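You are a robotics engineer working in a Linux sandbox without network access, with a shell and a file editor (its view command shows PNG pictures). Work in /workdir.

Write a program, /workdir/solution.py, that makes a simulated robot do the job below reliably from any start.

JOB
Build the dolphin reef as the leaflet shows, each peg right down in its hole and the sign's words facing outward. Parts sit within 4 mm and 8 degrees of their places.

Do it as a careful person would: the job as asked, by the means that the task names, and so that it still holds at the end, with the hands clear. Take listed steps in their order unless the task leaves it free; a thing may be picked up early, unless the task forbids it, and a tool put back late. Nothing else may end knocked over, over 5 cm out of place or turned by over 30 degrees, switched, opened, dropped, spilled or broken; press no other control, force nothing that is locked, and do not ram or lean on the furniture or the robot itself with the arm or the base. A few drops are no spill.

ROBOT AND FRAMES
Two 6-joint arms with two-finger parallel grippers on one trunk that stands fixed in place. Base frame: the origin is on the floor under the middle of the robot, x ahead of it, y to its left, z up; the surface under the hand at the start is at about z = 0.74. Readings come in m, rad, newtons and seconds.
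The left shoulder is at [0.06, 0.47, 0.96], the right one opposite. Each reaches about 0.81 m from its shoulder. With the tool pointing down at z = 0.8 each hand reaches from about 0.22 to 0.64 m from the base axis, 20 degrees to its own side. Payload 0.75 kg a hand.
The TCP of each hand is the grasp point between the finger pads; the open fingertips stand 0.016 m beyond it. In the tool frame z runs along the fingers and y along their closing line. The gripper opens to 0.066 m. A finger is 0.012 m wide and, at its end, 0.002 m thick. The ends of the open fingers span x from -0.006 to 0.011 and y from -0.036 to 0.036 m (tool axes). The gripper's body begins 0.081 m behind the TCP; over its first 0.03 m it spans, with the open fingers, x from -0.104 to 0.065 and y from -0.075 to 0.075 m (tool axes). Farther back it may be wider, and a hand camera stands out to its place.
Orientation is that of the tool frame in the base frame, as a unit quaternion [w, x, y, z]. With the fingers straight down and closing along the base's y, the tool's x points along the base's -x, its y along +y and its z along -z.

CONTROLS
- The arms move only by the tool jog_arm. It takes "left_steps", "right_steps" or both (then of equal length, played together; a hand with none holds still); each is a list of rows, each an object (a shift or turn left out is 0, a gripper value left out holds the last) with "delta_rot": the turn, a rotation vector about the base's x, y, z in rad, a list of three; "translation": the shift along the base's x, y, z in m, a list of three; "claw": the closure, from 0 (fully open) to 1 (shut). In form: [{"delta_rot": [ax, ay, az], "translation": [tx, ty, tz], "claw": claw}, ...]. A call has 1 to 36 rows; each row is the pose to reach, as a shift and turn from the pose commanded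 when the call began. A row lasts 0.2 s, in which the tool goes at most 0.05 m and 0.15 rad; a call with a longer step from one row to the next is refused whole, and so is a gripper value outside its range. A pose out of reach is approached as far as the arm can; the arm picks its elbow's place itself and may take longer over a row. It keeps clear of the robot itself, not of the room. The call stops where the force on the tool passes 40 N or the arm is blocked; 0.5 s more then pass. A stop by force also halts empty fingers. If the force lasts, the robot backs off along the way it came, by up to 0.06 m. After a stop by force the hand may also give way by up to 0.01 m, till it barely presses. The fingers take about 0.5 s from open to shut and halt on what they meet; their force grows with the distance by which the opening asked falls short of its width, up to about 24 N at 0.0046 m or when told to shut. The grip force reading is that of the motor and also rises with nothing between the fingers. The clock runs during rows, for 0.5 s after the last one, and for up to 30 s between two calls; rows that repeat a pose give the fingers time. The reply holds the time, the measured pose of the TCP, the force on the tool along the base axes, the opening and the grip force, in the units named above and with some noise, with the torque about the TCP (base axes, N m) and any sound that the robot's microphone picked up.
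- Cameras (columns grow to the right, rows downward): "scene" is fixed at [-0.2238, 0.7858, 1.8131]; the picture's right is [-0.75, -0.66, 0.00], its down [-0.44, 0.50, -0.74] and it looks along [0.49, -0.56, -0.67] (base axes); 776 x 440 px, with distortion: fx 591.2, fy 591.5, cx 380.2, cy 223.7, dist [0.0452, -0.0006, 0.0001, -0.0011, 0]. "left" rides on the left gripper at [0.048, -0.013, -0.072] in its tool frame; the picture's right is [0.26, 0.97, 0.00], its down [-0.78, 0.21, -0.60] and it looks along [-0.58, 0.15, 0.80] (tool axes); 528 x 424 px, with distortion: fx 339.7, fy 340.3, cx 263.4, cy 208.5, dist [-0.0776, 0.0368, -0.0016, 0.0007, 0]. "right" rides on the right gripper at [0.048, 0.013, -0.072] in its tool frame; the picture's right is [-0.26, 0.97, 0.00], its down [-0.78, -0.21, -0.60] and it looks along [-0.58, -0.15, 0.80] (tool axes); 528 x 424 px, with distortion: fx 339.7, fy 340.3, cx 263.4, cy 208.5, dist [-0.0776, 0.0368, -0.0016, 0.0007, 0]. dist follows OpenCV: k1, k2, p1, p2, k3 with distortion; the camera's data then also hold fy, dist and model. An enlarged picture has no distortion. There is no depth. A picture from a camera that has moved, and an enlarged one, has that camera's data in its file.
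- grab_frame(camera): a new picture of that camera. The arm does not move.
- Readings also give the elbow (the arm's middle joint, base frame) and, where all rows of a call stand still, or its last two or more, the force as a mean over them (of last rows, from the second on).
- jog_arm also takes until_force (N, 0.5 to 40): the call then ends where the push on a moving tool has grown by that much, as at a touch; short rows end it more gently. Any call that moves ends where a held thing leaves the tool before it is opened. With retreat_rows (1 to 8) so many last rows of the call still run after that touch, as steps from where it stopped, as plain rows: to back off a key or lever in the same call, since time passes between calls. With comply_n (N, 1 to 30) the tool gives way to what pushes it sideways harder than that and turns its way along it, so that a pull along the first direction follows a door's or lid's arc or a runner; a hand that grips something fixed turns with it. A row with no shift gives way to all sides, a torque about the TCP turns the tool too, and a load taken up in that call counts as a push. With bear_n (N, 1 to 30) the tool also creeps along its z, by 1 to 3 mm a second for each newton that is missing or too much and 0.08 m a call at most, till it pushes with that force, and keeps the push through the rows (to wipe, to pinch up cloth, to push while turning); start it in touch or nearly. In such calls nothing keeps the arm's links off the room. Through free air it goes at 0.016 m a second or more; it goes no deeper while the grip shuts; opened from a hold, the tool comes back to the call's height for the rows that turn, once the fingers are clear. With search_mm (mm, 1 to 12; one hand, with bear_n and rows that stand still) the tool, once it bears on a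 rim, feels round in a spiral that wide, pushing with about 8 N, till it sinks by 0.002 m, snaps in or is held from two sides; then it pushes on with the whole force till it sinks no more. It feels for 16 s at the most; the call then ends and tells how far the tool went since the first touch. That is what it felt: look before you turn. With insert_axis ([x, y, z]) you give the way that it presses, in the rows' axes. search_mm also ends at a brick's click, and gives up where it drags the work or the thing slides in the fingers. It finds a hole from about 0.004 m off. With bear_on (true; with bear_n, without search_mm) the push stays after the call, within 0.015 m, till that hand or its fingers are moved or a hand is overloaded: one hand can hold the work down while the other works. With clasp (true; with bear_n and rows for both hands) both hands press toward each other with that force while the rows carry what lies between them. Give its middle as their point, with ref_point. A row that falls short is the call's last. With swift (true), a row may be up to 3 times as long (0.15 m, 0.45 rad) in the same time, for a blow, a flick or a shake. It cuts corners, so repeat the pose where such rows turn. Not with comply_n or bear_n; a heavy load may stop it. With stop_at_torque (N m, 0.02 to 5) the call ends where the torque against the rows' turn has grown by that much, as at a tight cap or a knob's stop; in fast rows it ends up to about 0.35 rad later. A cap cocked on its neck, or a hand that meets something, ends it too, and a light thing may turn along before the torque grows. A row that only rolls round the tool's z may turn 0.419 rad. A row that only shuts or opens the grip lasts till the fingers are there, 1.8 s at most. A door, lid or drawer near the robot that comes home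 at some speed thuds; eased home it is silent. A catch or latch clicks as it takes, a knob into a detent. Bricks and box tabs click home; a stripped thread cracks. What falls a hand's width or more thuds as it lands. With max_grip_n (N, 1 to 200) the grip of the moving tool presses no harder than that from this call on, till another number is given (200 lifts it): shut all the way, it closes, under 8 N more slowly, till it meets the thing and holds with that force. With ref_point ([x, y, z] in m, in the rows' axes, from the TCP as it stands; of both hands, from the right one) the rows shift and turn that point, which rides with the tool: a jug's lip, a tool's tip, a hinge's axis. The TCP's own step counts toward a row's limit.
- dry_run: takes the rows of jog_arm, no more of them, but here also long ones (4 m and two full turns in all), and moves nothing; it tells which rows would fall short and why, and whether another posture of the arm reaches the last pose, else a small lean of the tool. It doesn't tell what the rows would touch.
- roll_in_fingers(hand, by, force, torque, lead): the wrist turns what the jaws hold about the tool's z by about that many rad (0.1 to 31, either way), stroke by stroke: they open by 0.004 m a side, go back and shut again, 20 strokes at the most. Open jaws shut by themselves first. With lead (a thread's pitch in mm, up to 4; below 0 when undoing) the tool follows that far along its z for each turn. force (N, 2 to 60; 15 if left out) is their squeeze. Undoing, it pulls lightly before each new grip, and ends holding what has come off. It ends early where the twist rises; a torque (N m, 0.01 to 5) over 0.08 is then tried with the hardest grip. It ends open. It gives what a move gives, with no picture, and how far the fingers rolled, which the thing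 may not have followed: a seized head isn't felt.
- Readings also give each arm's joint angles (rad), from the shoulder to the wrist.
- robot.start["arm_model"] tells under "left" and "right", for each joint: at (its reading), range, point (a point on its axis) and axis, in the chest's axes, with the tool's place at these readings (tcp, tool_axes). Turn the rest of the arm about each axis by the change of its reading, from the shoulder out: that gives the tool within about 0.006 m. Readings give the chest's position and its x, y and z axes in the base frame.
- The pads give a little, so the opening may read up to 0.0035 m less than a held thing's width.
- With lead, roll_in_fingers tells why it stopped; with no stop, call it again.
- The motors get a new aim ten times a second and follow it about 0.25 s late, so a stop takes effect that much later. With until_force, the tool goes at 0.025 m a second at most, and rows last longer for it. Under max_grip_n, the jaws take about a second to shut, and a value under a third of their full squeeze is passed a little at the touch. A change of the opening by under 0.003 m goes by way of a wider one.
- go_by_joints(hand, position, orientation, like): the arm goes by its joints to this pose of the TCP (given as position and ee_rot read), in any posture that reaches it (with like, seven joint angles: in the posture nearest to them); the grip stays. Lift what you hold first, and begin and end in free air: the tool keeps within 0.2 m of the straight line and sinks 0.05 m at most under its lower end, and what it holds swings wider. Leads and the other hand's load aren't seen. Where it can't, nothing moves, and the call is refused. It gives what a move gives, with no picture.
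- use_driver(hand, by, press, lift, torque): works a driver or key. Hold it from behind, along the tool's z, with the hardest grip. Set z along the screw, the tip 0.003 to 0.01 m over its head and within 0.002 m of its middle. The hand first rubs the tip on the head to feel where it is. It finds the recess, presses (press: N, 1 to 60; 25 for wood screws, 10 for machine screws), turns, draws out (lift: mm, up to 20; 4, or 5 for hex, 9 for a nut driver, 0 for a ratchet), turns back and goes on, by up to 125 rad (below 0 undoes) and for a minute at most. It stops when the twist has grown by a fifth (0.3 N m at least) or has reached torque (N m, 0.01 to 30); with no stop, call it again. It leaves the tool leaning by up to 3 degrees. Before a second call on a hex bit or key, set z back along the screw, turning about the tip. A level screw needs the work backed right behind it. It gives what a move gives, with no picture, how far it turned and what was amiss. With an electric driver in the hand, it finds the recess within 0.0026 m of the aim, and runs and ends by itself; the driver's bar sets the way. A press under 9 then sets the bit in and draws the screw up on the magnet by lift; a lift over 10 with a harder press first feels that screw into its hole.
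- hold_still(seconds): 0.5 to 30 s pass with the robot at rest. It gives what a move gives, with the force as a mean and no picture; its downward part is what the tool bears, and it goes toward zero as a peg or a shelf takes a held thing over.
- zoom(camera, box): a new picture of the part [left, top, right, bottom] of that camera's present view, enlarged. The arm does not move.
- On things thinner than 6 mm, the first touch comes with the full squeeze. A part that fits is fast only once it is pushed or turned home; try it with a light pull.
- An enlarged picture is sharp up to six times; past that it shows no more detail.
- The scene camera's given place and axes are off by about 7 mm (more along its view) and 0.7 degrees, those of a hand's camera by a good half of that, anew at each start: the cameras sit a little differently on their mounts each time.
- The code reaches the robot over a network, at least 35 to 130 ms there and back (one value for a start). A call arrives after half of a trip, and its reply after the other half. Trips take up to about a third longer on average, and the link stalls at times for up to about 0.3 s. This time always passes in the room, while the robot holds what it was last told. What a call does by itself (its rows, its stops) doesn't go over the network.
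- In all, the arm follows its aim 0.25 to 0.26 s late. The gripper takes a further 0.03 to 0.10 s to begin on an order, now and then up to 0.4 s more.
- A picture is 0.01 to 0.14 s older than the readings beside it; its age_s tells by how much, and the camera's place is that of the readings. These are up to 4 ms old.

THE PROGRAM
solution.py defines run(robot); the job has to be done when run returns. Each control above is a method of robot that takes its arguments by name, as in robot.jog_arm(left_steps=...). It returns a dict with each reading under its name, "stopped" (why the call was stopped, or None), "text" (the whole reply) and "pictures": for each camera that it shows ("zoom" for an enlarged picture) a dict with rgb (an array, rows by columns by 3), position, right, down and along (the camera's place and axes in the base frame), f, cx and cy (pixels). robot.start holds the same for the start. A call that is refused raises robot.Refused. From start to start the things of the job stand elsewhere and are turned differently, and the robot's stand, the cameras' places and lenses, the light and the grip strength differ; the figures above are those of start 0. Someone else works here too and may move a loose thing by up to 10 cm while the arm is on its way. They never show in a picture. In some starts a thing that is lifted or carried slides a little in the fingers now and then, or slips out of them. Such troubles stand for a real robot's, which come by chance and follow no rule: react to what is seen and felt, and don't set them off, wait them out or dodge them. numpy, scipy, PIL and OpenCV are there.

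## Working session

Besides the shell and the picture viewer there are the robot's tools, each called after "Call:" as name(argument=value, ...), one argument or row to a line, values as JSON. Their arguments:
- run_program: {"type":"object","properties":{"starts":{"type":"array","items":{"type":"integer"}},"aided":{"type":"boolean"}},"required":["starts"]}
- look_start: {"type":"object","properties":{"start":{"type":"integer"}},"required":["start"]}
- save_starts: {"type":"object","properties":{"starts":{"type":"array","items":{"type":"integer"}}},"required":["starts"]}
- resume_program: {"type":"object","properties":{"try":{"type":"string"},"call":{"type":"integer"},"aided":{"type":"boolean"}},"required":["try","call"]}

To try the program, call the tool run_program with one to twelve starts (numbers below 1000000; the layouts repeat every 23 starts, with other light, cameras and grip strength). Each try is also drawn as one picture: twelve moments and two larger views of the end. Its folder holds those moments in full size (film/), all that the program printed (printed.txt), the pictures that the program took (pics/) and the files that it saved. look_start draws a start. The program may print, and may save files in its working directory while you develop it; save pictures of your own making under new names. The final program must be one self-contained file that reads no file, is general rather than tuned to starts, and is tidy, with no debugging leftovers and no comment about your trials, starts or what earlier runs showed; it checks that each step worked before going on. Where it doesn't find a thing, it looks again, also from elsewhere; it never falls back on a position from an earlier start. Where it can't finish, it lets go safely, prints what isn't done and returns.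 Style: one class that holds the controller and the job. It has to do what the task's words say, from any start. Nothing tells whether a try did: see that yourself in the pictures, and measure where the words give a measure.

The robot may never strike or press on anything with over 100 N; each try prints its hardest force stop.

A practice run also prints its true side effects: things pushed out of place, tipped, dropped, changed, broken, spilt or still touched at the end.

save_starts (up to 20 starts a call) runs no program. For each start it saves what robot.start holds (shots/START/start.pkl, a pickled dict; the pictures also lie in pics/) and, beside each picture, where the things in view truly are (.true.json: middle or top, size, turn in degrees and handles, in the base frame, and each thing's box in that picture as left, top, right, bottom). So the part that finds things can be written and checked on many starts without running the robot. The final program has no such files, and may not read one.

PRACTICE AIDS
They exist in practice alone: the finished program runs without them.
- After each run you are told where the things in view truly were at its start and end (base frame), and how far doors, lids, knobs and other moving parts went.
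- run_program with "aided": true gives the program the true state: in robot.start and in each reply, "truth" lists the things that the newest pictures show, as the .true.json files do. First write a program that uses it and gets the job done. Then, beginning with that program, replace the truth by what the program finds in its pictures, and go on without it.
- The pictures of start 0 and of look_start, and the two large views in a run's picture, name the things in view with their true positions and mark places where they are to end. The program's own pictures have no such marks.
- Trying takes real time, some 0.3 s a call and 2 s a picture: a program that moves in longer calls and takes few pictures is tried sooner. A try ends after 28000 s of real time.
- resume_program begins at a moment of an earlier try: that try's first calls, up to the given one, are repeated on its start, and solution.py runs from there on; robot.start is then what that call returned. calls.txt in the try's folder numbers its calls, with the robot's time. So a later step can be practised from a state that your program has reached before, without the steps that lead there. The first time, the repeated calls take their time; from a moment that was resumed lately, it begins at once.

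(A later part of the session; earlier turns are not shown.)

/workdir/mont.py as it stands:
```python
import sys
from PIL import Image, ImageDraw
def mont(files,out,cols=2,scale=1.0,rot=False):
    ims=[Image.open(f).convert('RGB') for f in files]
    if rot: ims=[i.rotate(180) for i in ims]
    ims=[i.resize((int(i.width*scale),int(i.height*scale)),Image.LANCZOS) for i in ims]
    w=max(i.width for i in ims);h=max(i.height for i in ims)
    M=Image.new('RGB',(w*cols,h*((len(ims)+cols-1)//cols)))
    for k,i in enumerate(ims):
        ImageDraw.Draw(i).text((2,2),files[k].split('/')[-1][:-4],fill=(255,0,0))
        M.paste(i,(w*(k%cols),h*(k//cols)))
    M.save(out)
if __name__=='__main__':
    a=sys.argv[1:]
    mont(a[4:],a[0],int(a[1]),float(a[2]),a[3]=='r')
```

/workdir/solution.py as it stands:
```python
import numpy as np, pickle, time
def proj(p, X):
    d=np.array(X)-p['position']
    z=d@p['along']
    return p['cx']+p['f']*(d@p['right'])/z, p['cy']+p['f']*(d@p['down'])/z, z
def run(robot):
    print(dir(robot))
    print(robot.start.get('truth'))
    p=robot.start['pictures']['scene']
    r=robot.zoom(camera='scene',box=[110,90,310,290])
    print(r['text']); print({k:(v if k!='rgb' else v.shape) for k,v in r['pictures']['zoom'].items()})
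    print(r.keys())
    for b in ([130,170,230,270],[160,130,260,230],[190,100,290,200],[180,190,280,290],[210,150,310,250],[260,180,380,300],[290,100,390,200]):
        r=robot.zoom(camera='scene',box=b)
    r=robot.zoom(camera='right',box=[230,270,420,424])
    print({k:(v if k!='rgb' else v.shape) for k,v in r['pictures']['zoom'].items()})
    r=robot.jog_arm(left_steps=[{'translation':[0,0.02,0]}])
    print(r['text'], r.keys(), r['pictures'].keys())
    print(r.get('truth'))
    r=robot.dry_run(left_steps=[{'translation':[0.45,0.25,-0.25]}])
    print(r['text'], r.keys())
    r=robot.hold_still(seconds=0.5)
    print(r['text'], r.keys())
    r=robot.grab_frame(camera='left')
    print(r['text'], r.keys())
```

View /workdir/tmp/m.png

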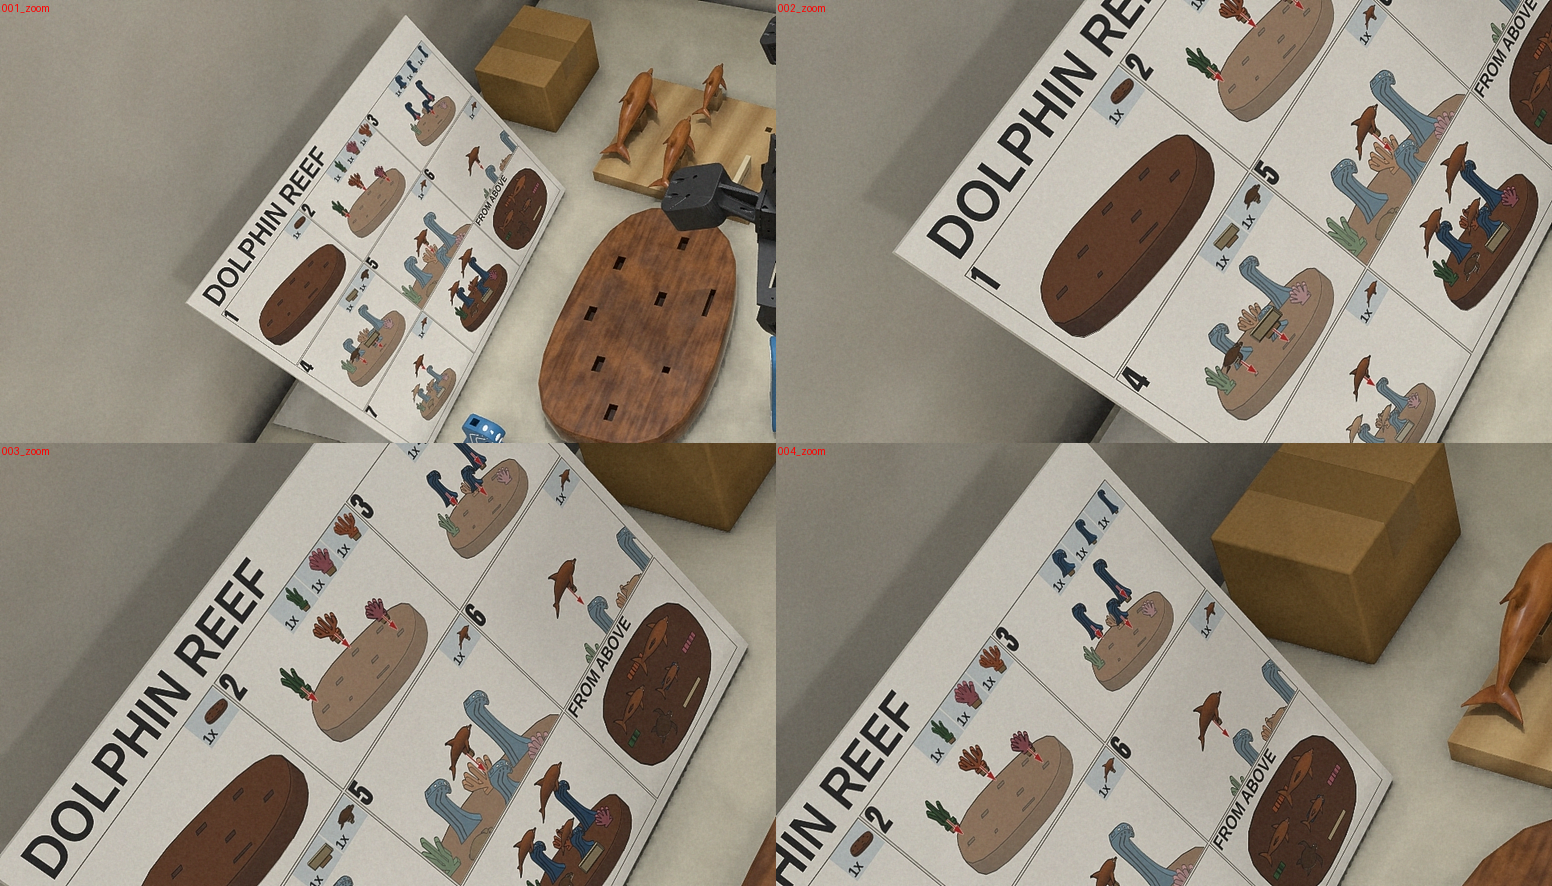

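```bash
cd /workdir; mkdir -p dev; cat > dev/kin.py <<'EOF'
import numpy as np, cv2, pickle, time
from scipy.spatial.transform import Rotation
SIGN={'left':-1.0,'right':1.0}
SHOULDER={'left':np.array([0.06,0.47,0.96]),'right':np.array([0.06,-0.47,0.96])}
UPPER,FORE,HAND,CRANK=0.30585,0.3,0.1997,0.196
QMIN=np.array([-3.05,-1.815,0.035,-3.05,-1.83,-3.05]); QMAX=np.array([3.05,1.2217,3.1,3.05,2.199,3.05])
def rx(a): c,s=np.cos(a),np.sin(a); return np.array([[1,0,0],[0,c,-s],[0,s,c]])
def ry(a): c,s=np.cos(a),np.sin(a); return np.array([[c,0,s],[0,1,0],[-s,0,c]])
def rz(a): c,s=np.cos(a),np.sin(a); return np.array([[c,-s,0],[s,c,0],[0,0,1]])
def unit(v): v=np.asarray(v,float); return v/np.linalg.norm(v)
def pose(R=None,p=(0,0,0)):
    T=np.eye(4); T[:3,3]=p
    if R is not None: T[:3,:3]=R
    return T
def inv(T): return pose(T[:3,:3].T,-T[:3,:3].T@T[:3,3])
def rotvec(R): return Rotation.from_matrix(R).as_rotvec()
def rot(v): return cv2.Rodrigues(np.asarray(v,float))[0]
def apply(T,P): return np.asarray(P)@T[:3,:3].T+T[:3,3]
def fk(h,q):
    s=SIGN[h]; A=rz(s*q[0]); F=A@ry(q[1]+q[2])
    R=F@rz(s*q[3])@ry(q[4])@rz(s*q[5])
    return pose(R,SHOULDER[h]+UPPER*(A@ry(q[1]+CRANK))[:,2]+FORE*F[:,2]+HAND*R[:,2])
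def ik(h,T,margin=0.05,bend=0.25):
    s=SIGN[h]; w=T[:3,3]-HAND*T[:3,2]-SHOULDER[h]
    d=np.linalg.norm(w); c=(d*d-UPPER**2-FORE**2)/(2*UPPER*FORE)
    if c>np.cos(bend) or c<-1: return []
    b=np.arccos(c); az=np.arctan2(w[1],w[0])
    a=np.arctan2(np.hypot(w[0],w[1]),w[2])-np.arctan2(FORE*np.sin(b),UPPER+FORE*c)
    M=(rz(az)@ry(a+b)).T@T[:3,:3]; out=[]
    for k in (1,-1):
        q=np.array([s*az,a-CRANK,b+CRANK,s*np.arctan2(k*M[1,2],k*M[0,2]),k*np.arccos(np.clip(M[2,2],-1,1)),s*np.arctan2(k*M[2,1],-k*M[2,0])])
        if np.all(q>QMIN+margin) and np.all(q<QMAX-margin): out.append(q)
    return out
def read_pose(r,h):
    w,x,y,z=r[h+'_ee_rot']; return pose(Rotation.from_quat([x,y,z,w]).as_matrix(),r[h+'_position'])
def read_q(r,h): return np.delete(np.array(r[h+'_joint angles'],float),2)
def cam_pose(p):
    R=np.column_stack([p['right'],p['down'],p['along']]); u,_,vt=np.linalg.svd(R); return pose(u@vt,p['position'])
EOF
cat > dev/rig.py <<'EOF'
class Rig:
    def __init__(s,robot):
        s.robot=robot; s.r=dict(robot.start); s.log=[('start',{},s.strip(robot.start))]
        s.mount={h:inv(read_pose(s.r,h))@cam_pose(robot.start['pictures'][h]) for h in SIGN}
        s.cmd={h:read_pose(s.r,h) for h in SIGN}
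        s.truth={}
        for t in robot.start.get('truth',[]):
            n=t['name']
            if n=='drying board': n+=' L' if t['centre'][1]>0 else ' R'
            s.truth[n]=t
    def strip(s,r):
        o={k:v for k,v in r.items() if k!='pictures'}
        o['pictures']={c:{k:v for k,v in p.items() if k!='rgb'} for c,p in r.get('pictures',{}).items()}
        return o
    def call(s,name,**kw):
        r=getattr(s.robot,name)(**kw); s.log.append((name,kw,s.strip(r)))
        if 'left_position' in r: s.r=r
        if r['stopped']: print('STOP',len(s.log)-1,r['stopped'])
        return r
    def save(s): pickle.dump(s.log,open('log.pkl','wb'))
    def follow(s,h,poses,claw=None,**kw):
        for i in range(0,len(poses),36):
            c=s.cmd[h]; rows=[dict(translation=(T[:3,3]-c[:3,3]).tolist(),delta_rot=rotvec(T[:3,:3]@c[:3,:3].T).tolist()) for T in poses[i:i+36]]
            if claw is not None:
                for w in rows: w['claw']=claw
            r=s.call('jog_arm',**{h+'_steps':rows},**kw); s.cmd[h]=poses[i:i+36][-1]
            if r['stopped']: s.cmd[h]=read_pose(r,h); break
        return r
    def goq(s,h,q1):
        q0=read_q(s.r,h); sol=ik(h,s.cmd[h],0,0)
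        if sol: q0=min(sol,key=lambda q:np.abs(q-q0).max())
        n=2
        while True:
            P=[fk(h,q0+(q1-q0)*t) for t in np.linspace(0,1,n+1)]
            if all(np.linalg.norm(a[:3,3]-b[:3,3])<0.04 and np.linalg.norm(rotvec(a[:3,:3]@b[:3,:3].T))<0.13 for a,b in zip(P,P[1:])): break
            n+=1
        P=P[1:]+[P[-1]]*2
        for i in range(0,len(P),20): r=s.follow(h,P[i:i+20])
        return r
    def go(s,h,T):
        q0=read_q(s.r,h); sol=ik(h,T)
        if not sol: print('no ik'); return None
        return s.goq(h,min(sol,key=lambda q:np.abs(q-q0).max()))
    def line(s,h,T,step=0.02,**kw):
        c=s.cmd[h]; w=rotvec(T[:3,:3]@c[:3,:3].T); d=T[:3,3]-c[:3,3]
        n=int(max(np.linalg.norm(d)/step,np.linalg.norm(w)/0.1))+1
        return s.follow(h,[pose(rot(w*t)@c[:3,:3],c[:3,3]+d*t) for t in np.arange(1,n+1)/n],**kw)
    def view_q(s,h,eye,at,zmin=0.9):
        z=unit(np.array(at)-eye); x=unit(np.cross(z,[0.01,0.02,1])); R0=np.column_stack([x,np.cross(z,x),z]); best=None
        q0=read_q(s.r,h)
        for up in (0.25,0.1,0.35):
          for a in np.radians(np.arange(0,360,15)):
            T=pose(R0@rz(a)@rx(-up),eye)@inv(s.mount[h])
            if T[2,3]<zmin: continue
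            for q in ik(h,T,0.1):
                if q[4]<0.2: continue
                c=np.abs(q-q0).sum()*0.3+abs(q[3])+abs(up-0.25)*5
                if best is None or c<best[0]: best=(c,q)
        return None if best is None else best[1]
    def view(s,h,eye,at,zmin=0.9):
        q=s.view_q(h,np.array(eye,float),at,zmin)
        if q is None: print('no view',h,eye,at); return False
        s.goq(h,q); return True
    def zoom_at(s,cam,X,size):
        p=s.robot.start['pictures'][cam]
        C=cam_pose(p) if cam=='scene' else read_pose(s.r,cam)@s.mount[cam]
        x=apply(inv(C),X); u=p['cx']+p['f']*x[0]/x[2]; v=p['cy']+p['f']*x[1]/x[2]
        H,W=p['rgb'].shape[:2]; hh=min(max(p['f']*size/x[2],H/6),H)/2; ww=hh*W/H
        u=np.clip(u,ww,W-ww); v=np.clip(v,hh,H-hh)
        r=s.call('zoom',camera=cam,box=[int(u-ww),int(v-hh),int(u+ww),int(v+hh)])
        return r['pictures']['zoom']
def run(robot):
    g=Rig(robot); t=time.time()
    try: main(g)
    finally: g.save(); print('real',time.time()-t)
EOF
cat > dev/e1.py <<'EOF'
def main(g):
    B=np.array(g.truth['reef base']['centre'])
    g.go('left',pose(ry(np.pi),[0.3,0.6,1.05]))
    g.go('right',pose(ry(np.pi),[0.3,-0.5,1.05]))
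    g.zoom_at('scene',B,0.36)
    for dy in (-0.08,0.08): g.zoom_at('scene',B+[0,dy,0],0.2)
    for n in g.truth:
        if n!='reef base': g.zoom_at('scene',g.truth[n]['centre'],max(g.truth[n]['size'])*1.3); print(len(g.log)-1,n)
    L=B+[0.2,0,0.11]
    if g.view('right',B+[-0.13,-0.03,0.28],L):
        g.call('grab_frame',camera='right')
        for dz in (0.07,0,-0.07):
            for dy in (0.11,0,-0.11):
                g.zoom_at('right',L+[dz*0.5,dy,dz],0.115)
    for e in ([-0.1,-0.05,0.3],[-0.03,-0.1,0.3],[-0.25,0,0.2],[-0.15,-0.2,0.2]):
        if g.view('right',B+e,B):
            g.call('grab_frame',camera='right'); g.zoom_at('right',B,0.22); g.zoom_at('right',B,0.06)
EOF
cat dev/kin.py dev/rig.py dev/e1.py > solution.py; python3 -c "
import sys; sys.path.insert(0,'dev')
from kin import *
for s in range(4):
  d=pickle.load(open(f'shots/{s}/start.pkl','rb'))
  for h in SIGN:
    T=read_pose(d,h); q=read_q(d,h); E=inv(fk(h,q))@T
    print(E[:3,3].round(4),rotvec(E[:3,:3]).round(4), (ik(h,T)[0]-q).round(4), (inv(T)@cam_pose(d['pictures'][h]))[:3].round(4).ravel())
"
```

```text
[-0.0001 -0.0001  0.0004] [-0.0001  0.0005  0.    ] [-0.0002  0.0009  0.      0.0003 -0.0006 -0.0001] [ 0.2575 -0.7757 -0.5761  0.0491  0.9663  0.206   0.1545 -0.0121 -0.0012
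 -0.5965  0.8026 -0.0711]
[-0.0001 -0.0006 -0.0001] [-0.     -0.0006  0.002 ] [-0.0009 -0.0015  0.0016 -0.0005 -0.0005  0.0011] [-2.547e-01 -7.762e-01 -5.767e-01  4.770e-02  9.670e-01 -2.044e-01
 -1.521e-01  1.400e-02  2.000e-04 -5.965e-01  8.026e-01 -7.220e-02]
[ 0.     -0.0005  0.0003] [ 0.0011 -0.0029 -0.    ] [ 0.0013 -0.0007  0.0021 -0.0016 -0.004   0.0012] [ 2.557e-01 -7.771e-01 -5.751e-01  4.880e-02  9.668e-01  2.057e-01
  1.518e-01 -1.170e-02  3.000e-04 -5.948e-01  8.039e-01 -7.080e-02]
[ 0.      0.     -0.0002] [0.0003 0.0011 0.0002] [-0.0002  0.0006 -0.0016  0.0007  0.002  -0.0001] [-0.2559 -0.7754 -0.5773  0.0472  0.9667 -0.2045 -0.1538  0.0136  0.0012
 -0.5975  0.8019 -0.072 ]
[-0.0002 -0.0005 -0.0003] [ 0.0021 -0.0006  0.0016] [ 0.0003 -0.0001 -0.0009  0.0021  0.0019 -0.0017] [ 0.2568 -0.775  -0.5774  0.049   0.9665  0.2051  0.1546 -0.0127 -0.0014
 -0.5977  0.8017 -0.0707]
[-0.0003 -0.0003 -0.    ] [-0.0007  0.      0.001 ] [-0.0014 -0.0002  0.0002  0.0005 -0.0004 -0.0003] [-2.564e-01 -7.745e-01 -5.782e-01  4.820e-02  9.666e-01 -2.055e-01
 -1.533e-01  1.400e-02 -1.000e-04 -5.982e-01  8.013e-01 -7.230e-02]
[0.0004 0.0001 0.0001] [0.0009 0.0009 0.    ] [-0.0001 -0.0013  0.0021  0.0012 -0.001  -0.0001] [ 2.563e-01 -7.753e-01 -5.772e-01  4.800e-02  9.666e-01  2.060e-01
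  1.525e-01 -1.350e-02  6.000e-04 -5.970e-01  8.022e-01 -7.150e-02]
[-0.0002 -0.0002  0.0002] [-0.0005 -0.0003  0.002 ] [-0.0006 -0.0006  0.0014  0.     -0.0014  0.0014] [-0.2563 -0.7759 -0.5765  0.0491  0.9666 -0.2046 -0.1543  0.0124  0.0017
 -0.5968  0.8024 -0.0722]
```

Call:
run_program(
  starts=[1],
  aided=true,
)

```text
start 1: the program ran to its end; ended at 29 s after 45 calls; force stops 0; side effects: none; picture: runs/004_start1/film.png
truly, at the start (base frame, m): orange coral middle [0.455, 0.363, 0.779], turned -94.0 degrees; pink coral middle [0.448, 0.263, 0.774], turned -94.0 degrees; green seaweed middle [0.364, 0.279, 0.781], turned -57.0 degrees; tall wave middle [0.365, 0.058, 0.809], turned -71.0 degrees; medium wave middle [0.714, 0.302, 0.792], turned -110.0 degrees; short wave middle [0.669, 0.187, 0.775], turned 172.0 degrees; pegged turtle middle [0.304, -0.399, 0.759], turned -50.0 degrees; title sign middle [0.501, -0.25, 0.766], turned -95.0 degrees; large leaping dolphin middle [0.671, -0.314, 0.804], turned -95.0 degrees; medium leaping dolphin middle [0.59, -0.256, 0.802], turned -95.0 degrees; small leaping dolphin middle [0.579, -0.385, 0.798], turned -95.0 degrees; reef base middle [0.548, -0.008, 0.761], turned -90.0 degrees; drying board middle [0.58, -0.316, 0.764], turned -95.0 degrees; drying board middle [0.537, 0.308, 0.75], turned -94.0 degrees
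truly, at the end (base frame, m): orange coral middle [0.455, 0.363, 0.779], turned -94.0 degrees; pink coral middle [0.448, 0.263, 0.774], turned -94.0 degrees; green seaweed middle [0.364, 0.279, 0.781], turned -57.0 degrees; tall wave middle [0.365, 0.058, 0.809], turned -71.0 degrees; medium wave middle [0.714, 0.302, 0.792], turned -110.0 degrees; short wave middle [0.669, 0.187, 0.775], turned 172.0 degrees; pegged turtle middle [0.304, -0.399, 0.759], turned -50.0 degrees; title sign middle [0.501, -0.25, 0.766], turned -95.0 degrees; large leaping dolphin middle [0.671, -0.314, 0.804], turned -95.0 degrees; medium leaping dolphin middle [0.59, -0.256, 0.802], turned -95.0 degrees; small leaping dolphin middle [0.579, -0.385, 0.798], turned -95.0 degrees; reef base middle [0.548, -0.008, 0.761], turned -90.0 degrees; drying board middle [0.58, -0.316, 0.764], turned -95.0 degrees; side fin middle [0.459, 0.617, 0.748], turned -90.0 degrees; hammer snout middle [0.459, 0.535, 0.747], turned -84.0 degrees; side fin middle [0.464, 0.702, 0.748], turned -90.0 degrees
6 orange coral
7 pink coral
8 green seaweed
9 tall wave
10 medium wave
11 short wave
12 pegged turtle
13 title sign
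14 large leaping dolphin
15 medium leaping dolphin
16 small leaping dolphin
17 drying board R
18 drying board L
real 52.60620379447937
```

```bash
cd /workdir; R=runs/004_start1; ls $R $R/pics | grep -v json | tr '\n' ' '; python3 mont.py tmp/m.png 3 1 r $R/pics/02[1-9]_zoom.png;  python3 mont.py tmp/m2.png 3 0.75 n $R/pics/00[3-9]_zoom.png $R/pics/01[0-7]_zoom.png
```

```text
runs/004_start1: calls.txt film film.png log.pkl pics printed.txt solution.py  runs/004_start1/pics: 000_left.png 000_right.png 000_scene.png 004_zoom.png 005_zoom.png 006_zoom.png 007_zoom.png 008_zoom.png 009_zoom.png 010_zoom.png 011_zoom.png 012_zoom.png 013_zoom.png 014_zoom.png 015_zoom.png 016_zoom.png 017_zoom.png 018_zoom.png 019_zoom.png 022_right.png 023_zoom.png 024_zoom.png 025_zoom.png 026_zoom.png 027_zoom.png 028_zoom.png 029_zoom.png 030_zoom.png 031_zoom.png 033_right.png 034_zoom.png 035_zoom.png 038_right.png 039_zoom.png 040_zoom.png 042_right.png 043_zoom.png 044_zoom.png 047_right.png 048_zoom.png 049_zoom.png 
```

View /workdir/tmp/m.png

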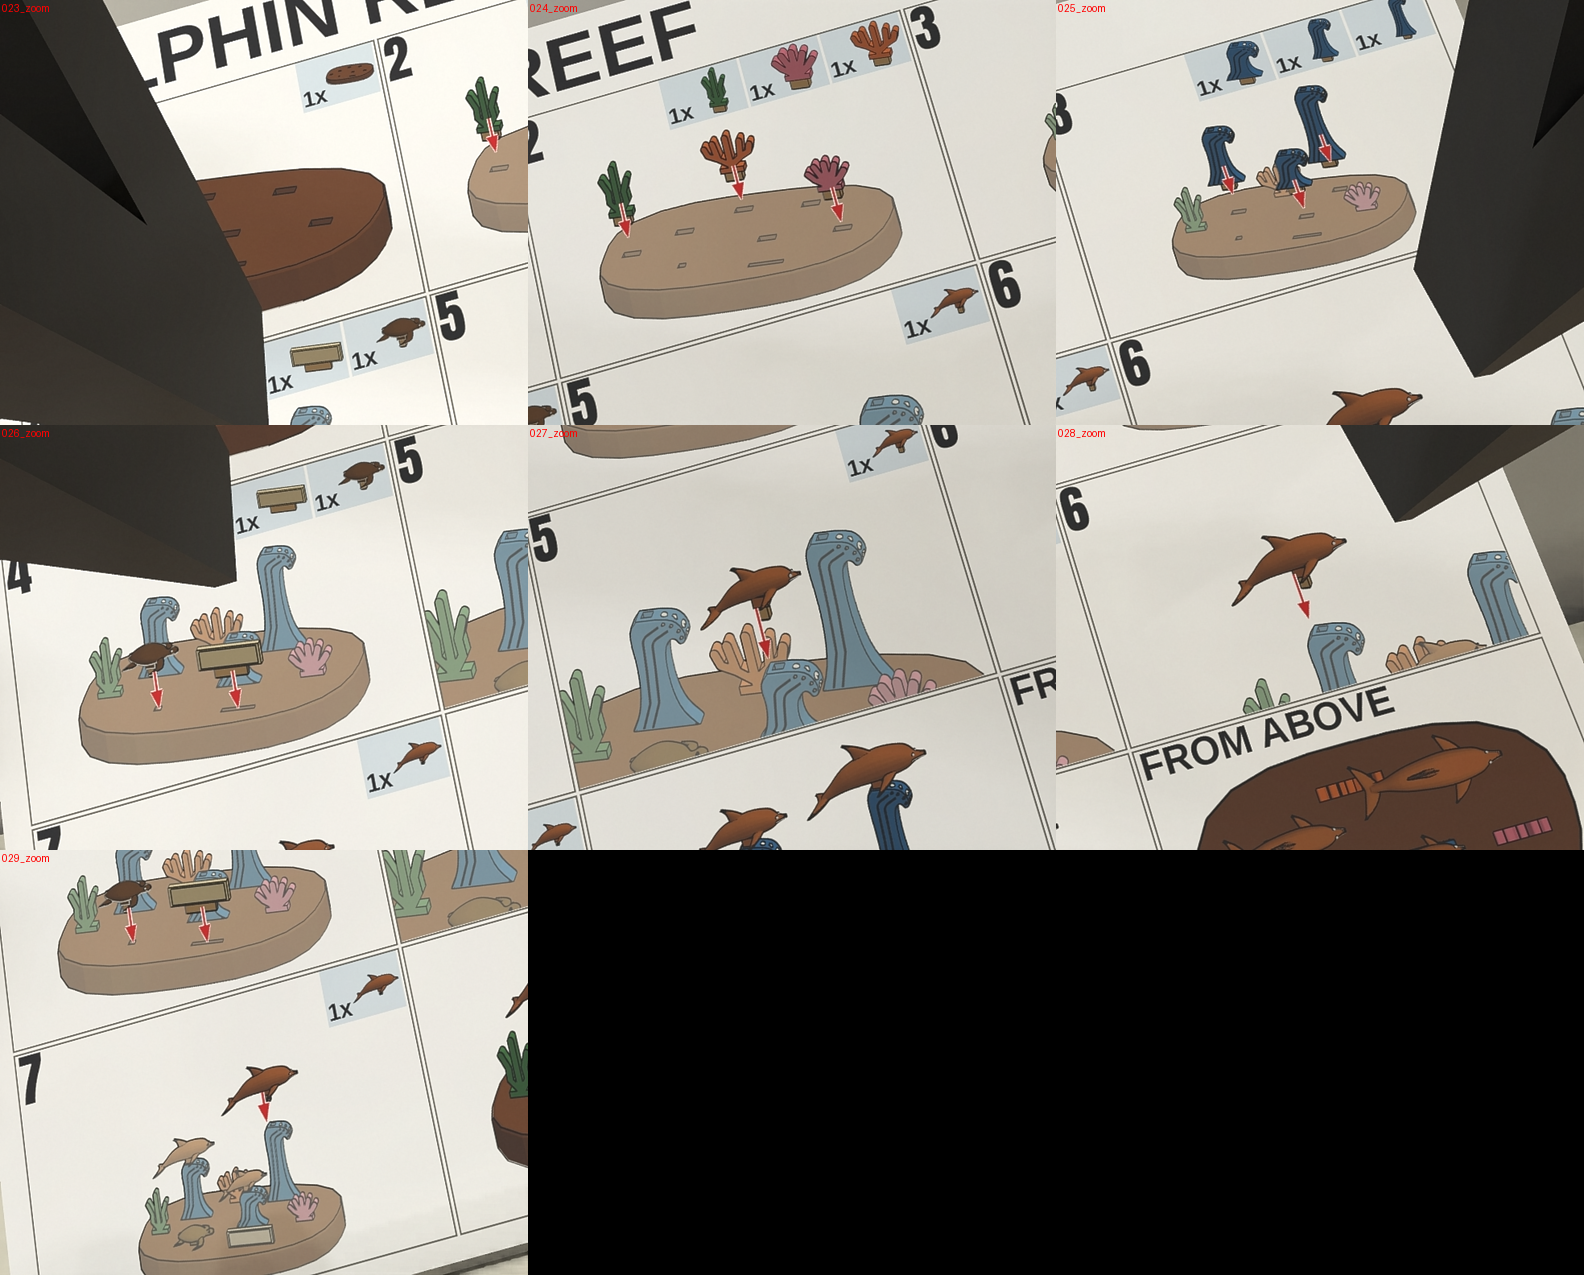

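View /workdir/tmp/m2.png

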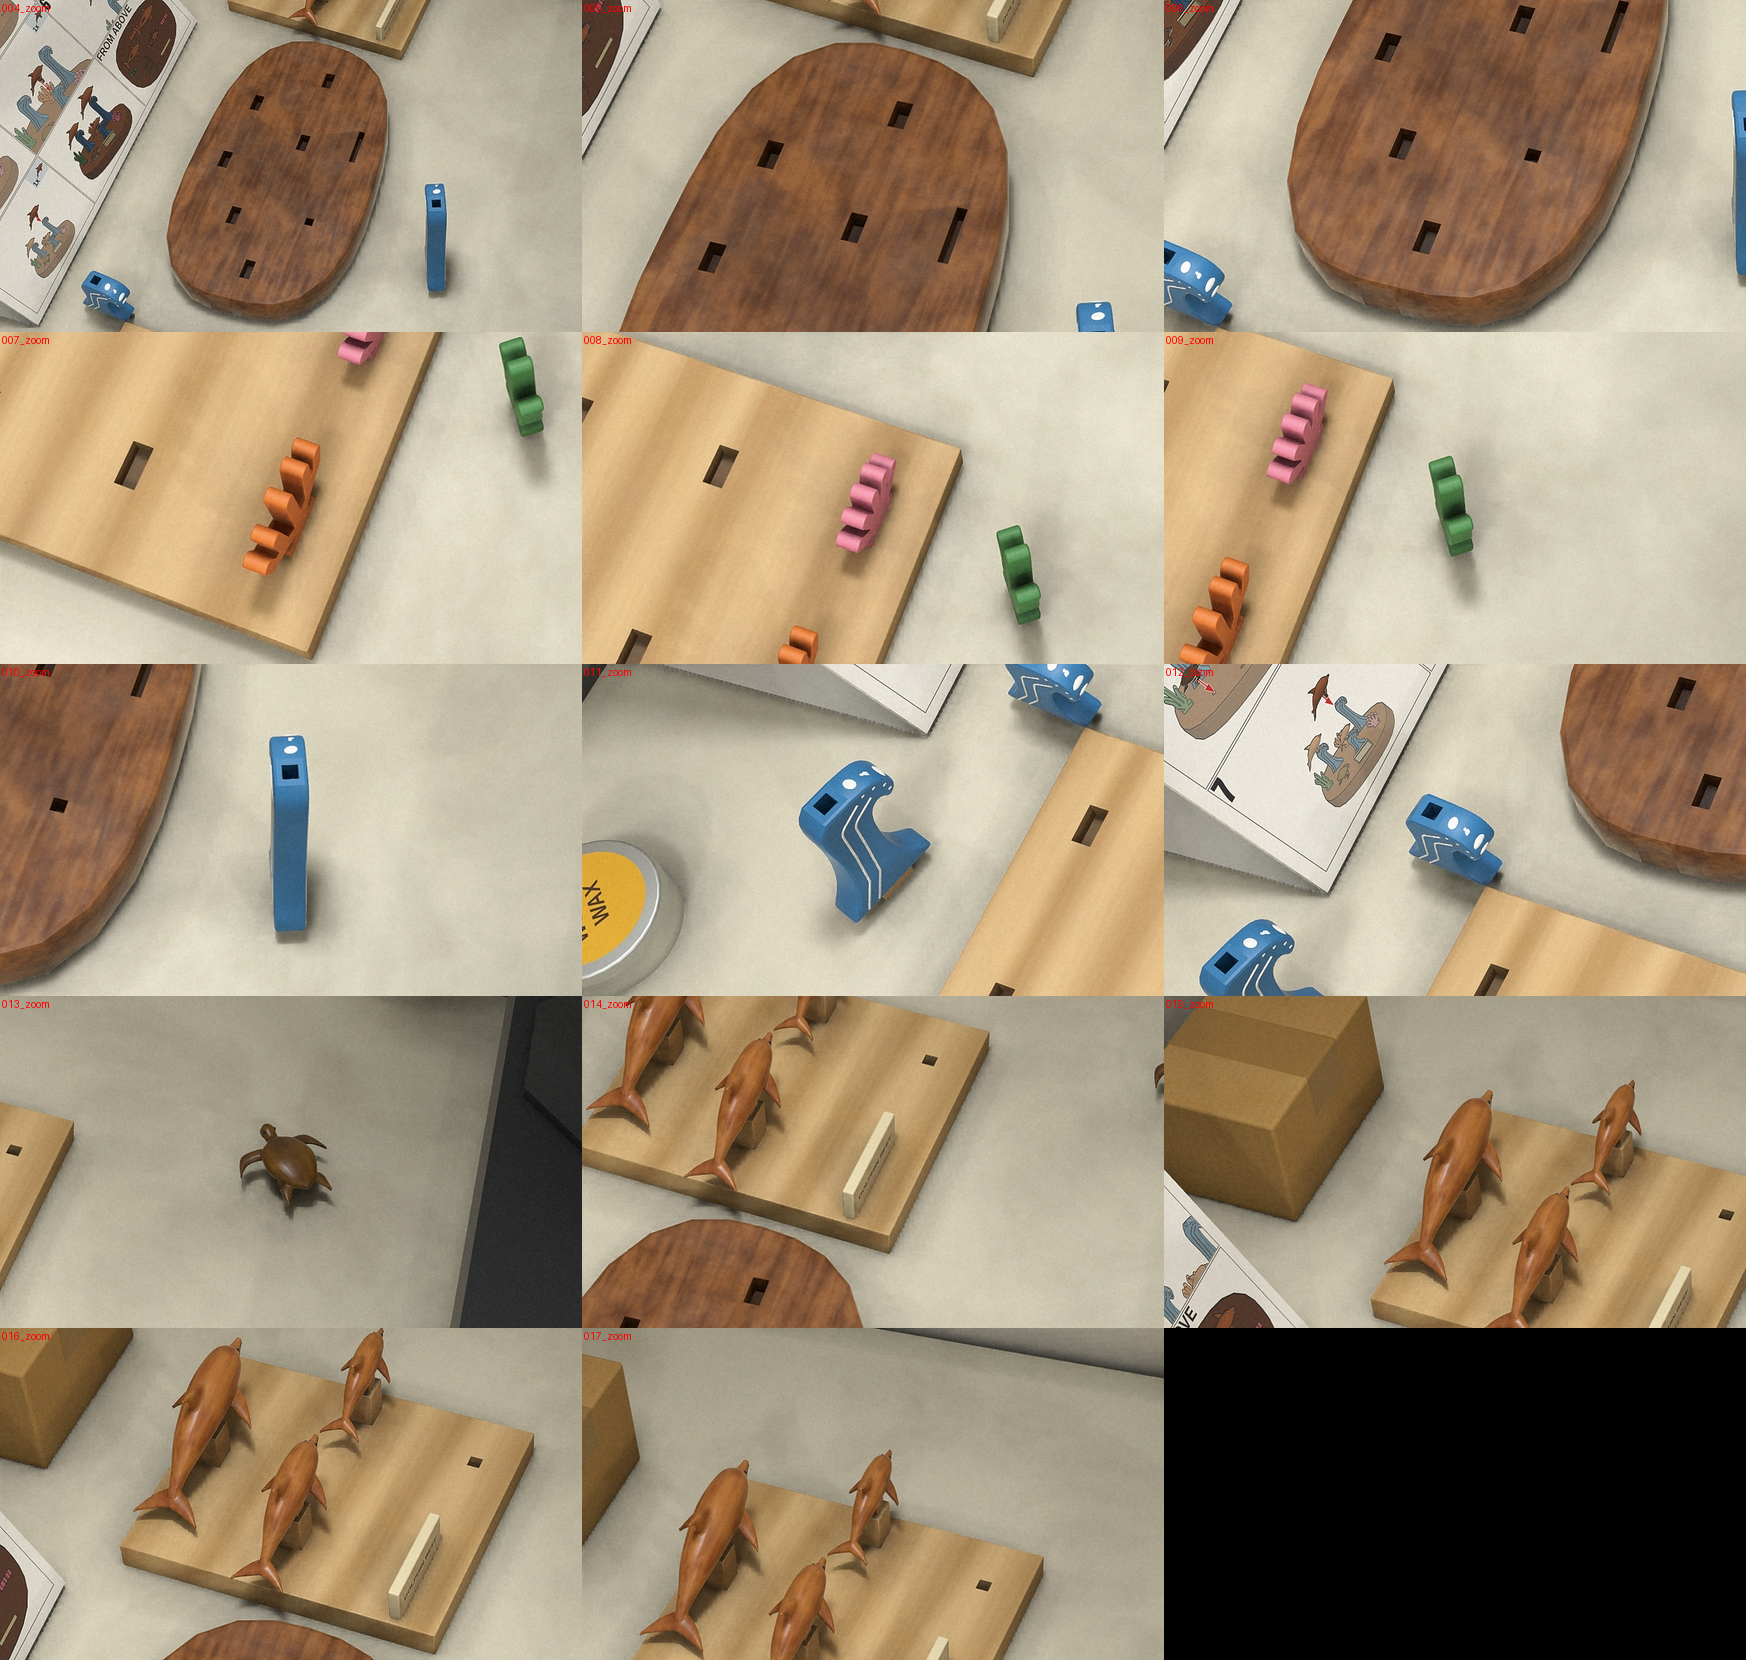

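```bash
cd /workdir; R=runs/004_start1; python3 mont.py tmp/m.png 3 1 r $R/pics/03[0-9]_*.png $R/pics/04[07]_*.png
```

```text
(no output)
```

View /workdir/tmp/m.png

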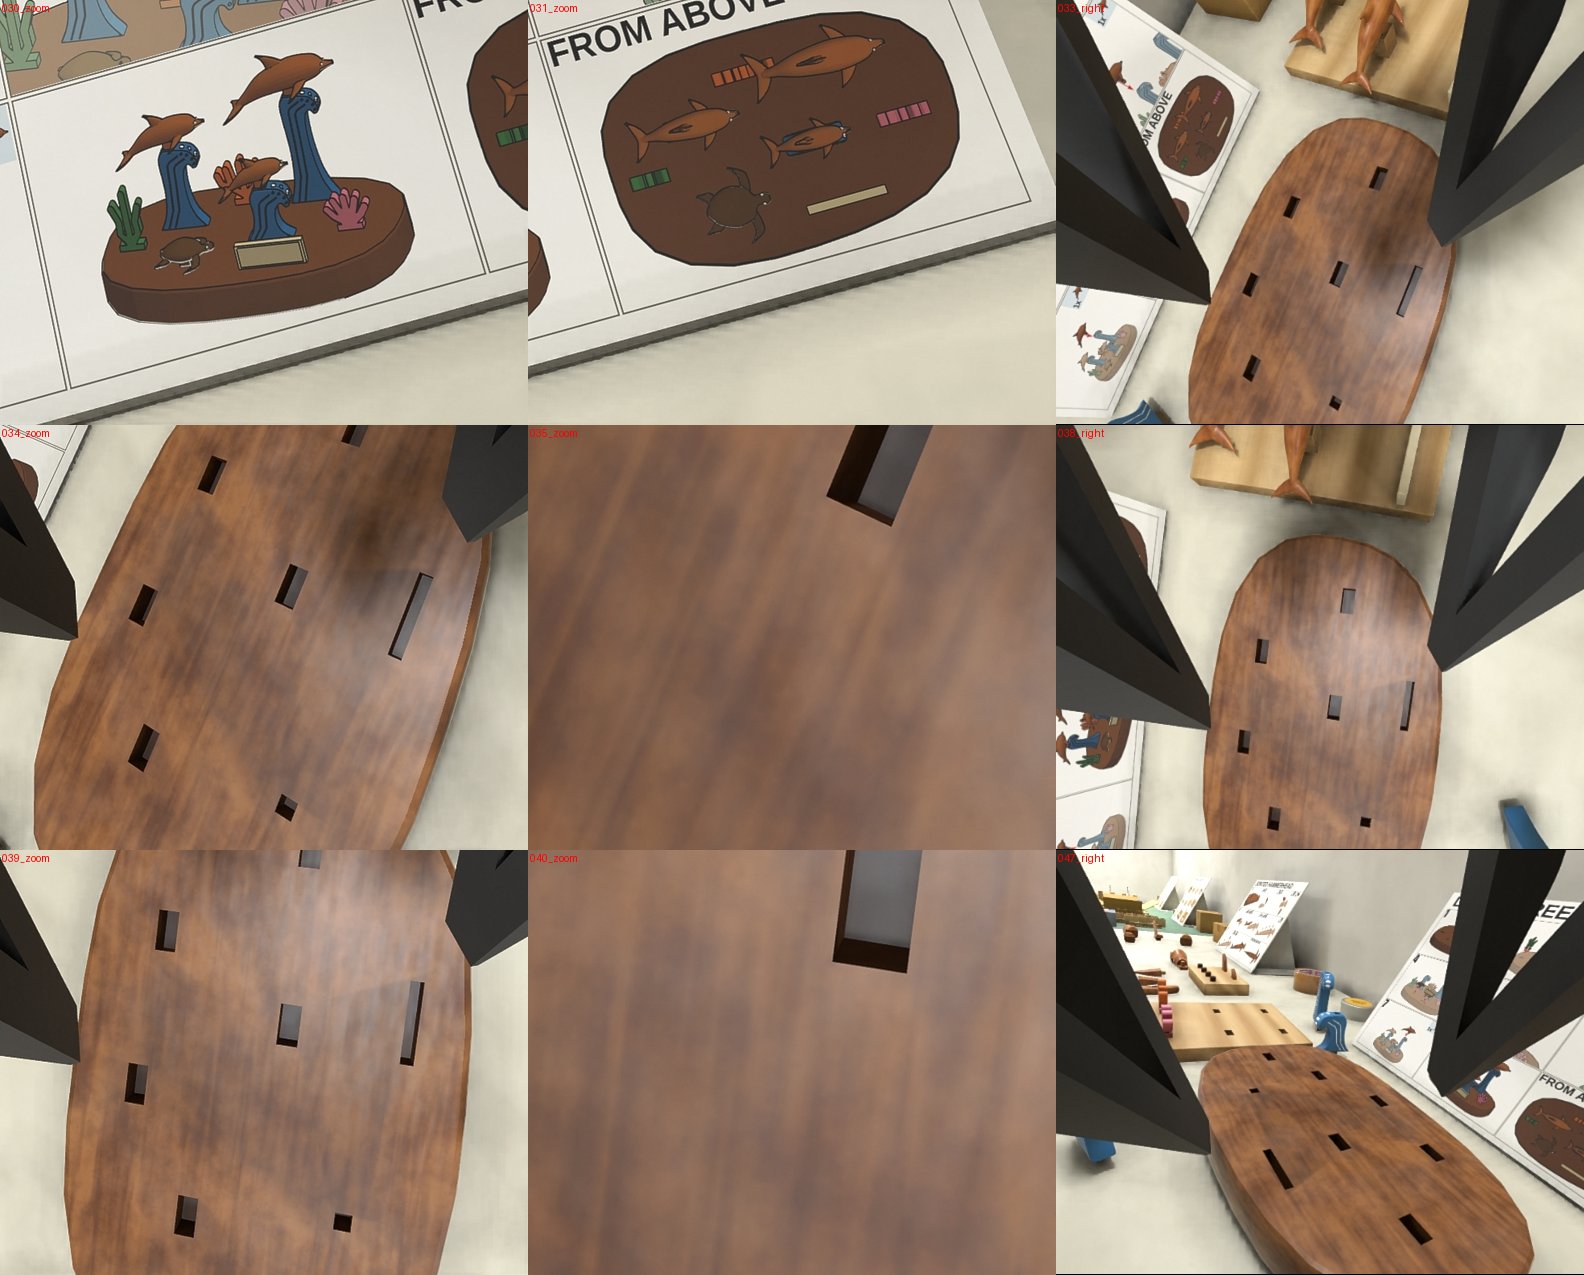

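```bash
cd /workdir; cat >> dev/rig.py <<'EOF'
def spheres(h,q):
    s=SIGN[h]; A=rz(s*q[0]); S=SHOULDER[h]; E=S+UPPER*(A@ry(q[1]+CRANK))[:,2]; K=S+0.3*(A@ry(q[1]))[:,2]; T=fk(h,q); W=T[:3,3]-HAND*T[:3,2]
    P=[S+(K-S)*t for t in np.linspace(0,1,7)]+[E+(W-E)*t for t in np.linspace(0,1,7)]+list(apply(T,[[0,0,-.15],[0,0.04,-.1],[0,-0.04,-.1],[0,0,-.05],[0,0,-.01],[.07,0,-.09],[-.07,0,-.09]]))
    return np.array(P)
def park(g,h):
    C=g.robot.start['pictures']['scene']['position']
    X=np.array([[x,y,0.78] for x in np.linspace(0.27,0.77,8) for y in np.linspace(-0.55,0.5,16)]); D=X-C; D/=np.linalg.norm(D,axis=1)[:,None]
    best=None
    for az in ((0,-0.5,-1,-1.5,0.8,1.4) if h=='left' else (0.2,0.7,1.3)):
        for q2 in (-0.9,-0.5,0,0.4):
            for e in (1.2,1.6):
                q=np.array([az,q2,e-q2,0,np.pi-e-0.2,0]); P=spheres(h,q)
                if P[-3,2]<0.98: continue
                V=P-C; d=np.linalg.norm(np.cross(D[:,None],V[None]),axis=2).min(1)
                c=(d<0.05).sum()+0.5*abs(az)+0.5*abs(q2)
                if best is None or c<best[0]: best=(c,q)
    g.goq(h,best[1])
EOF
cat > dev/e2.py <<'EOF'
def main(g):
    for h in SIGN: park(g,h)
    r=g.call('grab_frame',camera='scene')
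    for t in r['truth']:
        n=t['name']
        if n=='drying board': n+=' L' if t['centre'][1]>0 else ' R'
        g.truth[n]=t
    names=['orange coral','pink coral','green seaweed','tall wave','medium wave','short wave','pegged turtle','title sign','large leaping dolphin','medium leaping dolphin','small leaping dolphin']
    idx={}
    B=np.array(g.truth['reef base']['centre']) if 'reef base' in g.truth else np.array([0.548,-0.04,0.761])
    def z(n,X,s): g.zoom_at('scene',np.array(X),s); idx[n]=len(g.log)-1
    z('base',B,0.3); z('leaf',B+[0.2,0,0.11],0.32)
    z('L',[0.52,0.27,0.77],0.5); z('R',[0.5,-0.33,0.77],0.5)
    z('boardL',np.array(g.truth['orange coral']['centre'])+[0.085,-0.05,-0.02],0.25)
    z('boardR',np.array(g.truth['medium leaping dolphin']['centre'])+[0,-0.06,-0.03],0.25)
    for n in names:
        if n in g.truth: z(n,g.truth[n]['centre'],0.1)
    pickle.dump((idx,g.truth),open('idx.pkl','wb'))
EOF
cat dev/kin.py dev/rig.py dev/e2.py > solution.py
```

```text
(no output)
```

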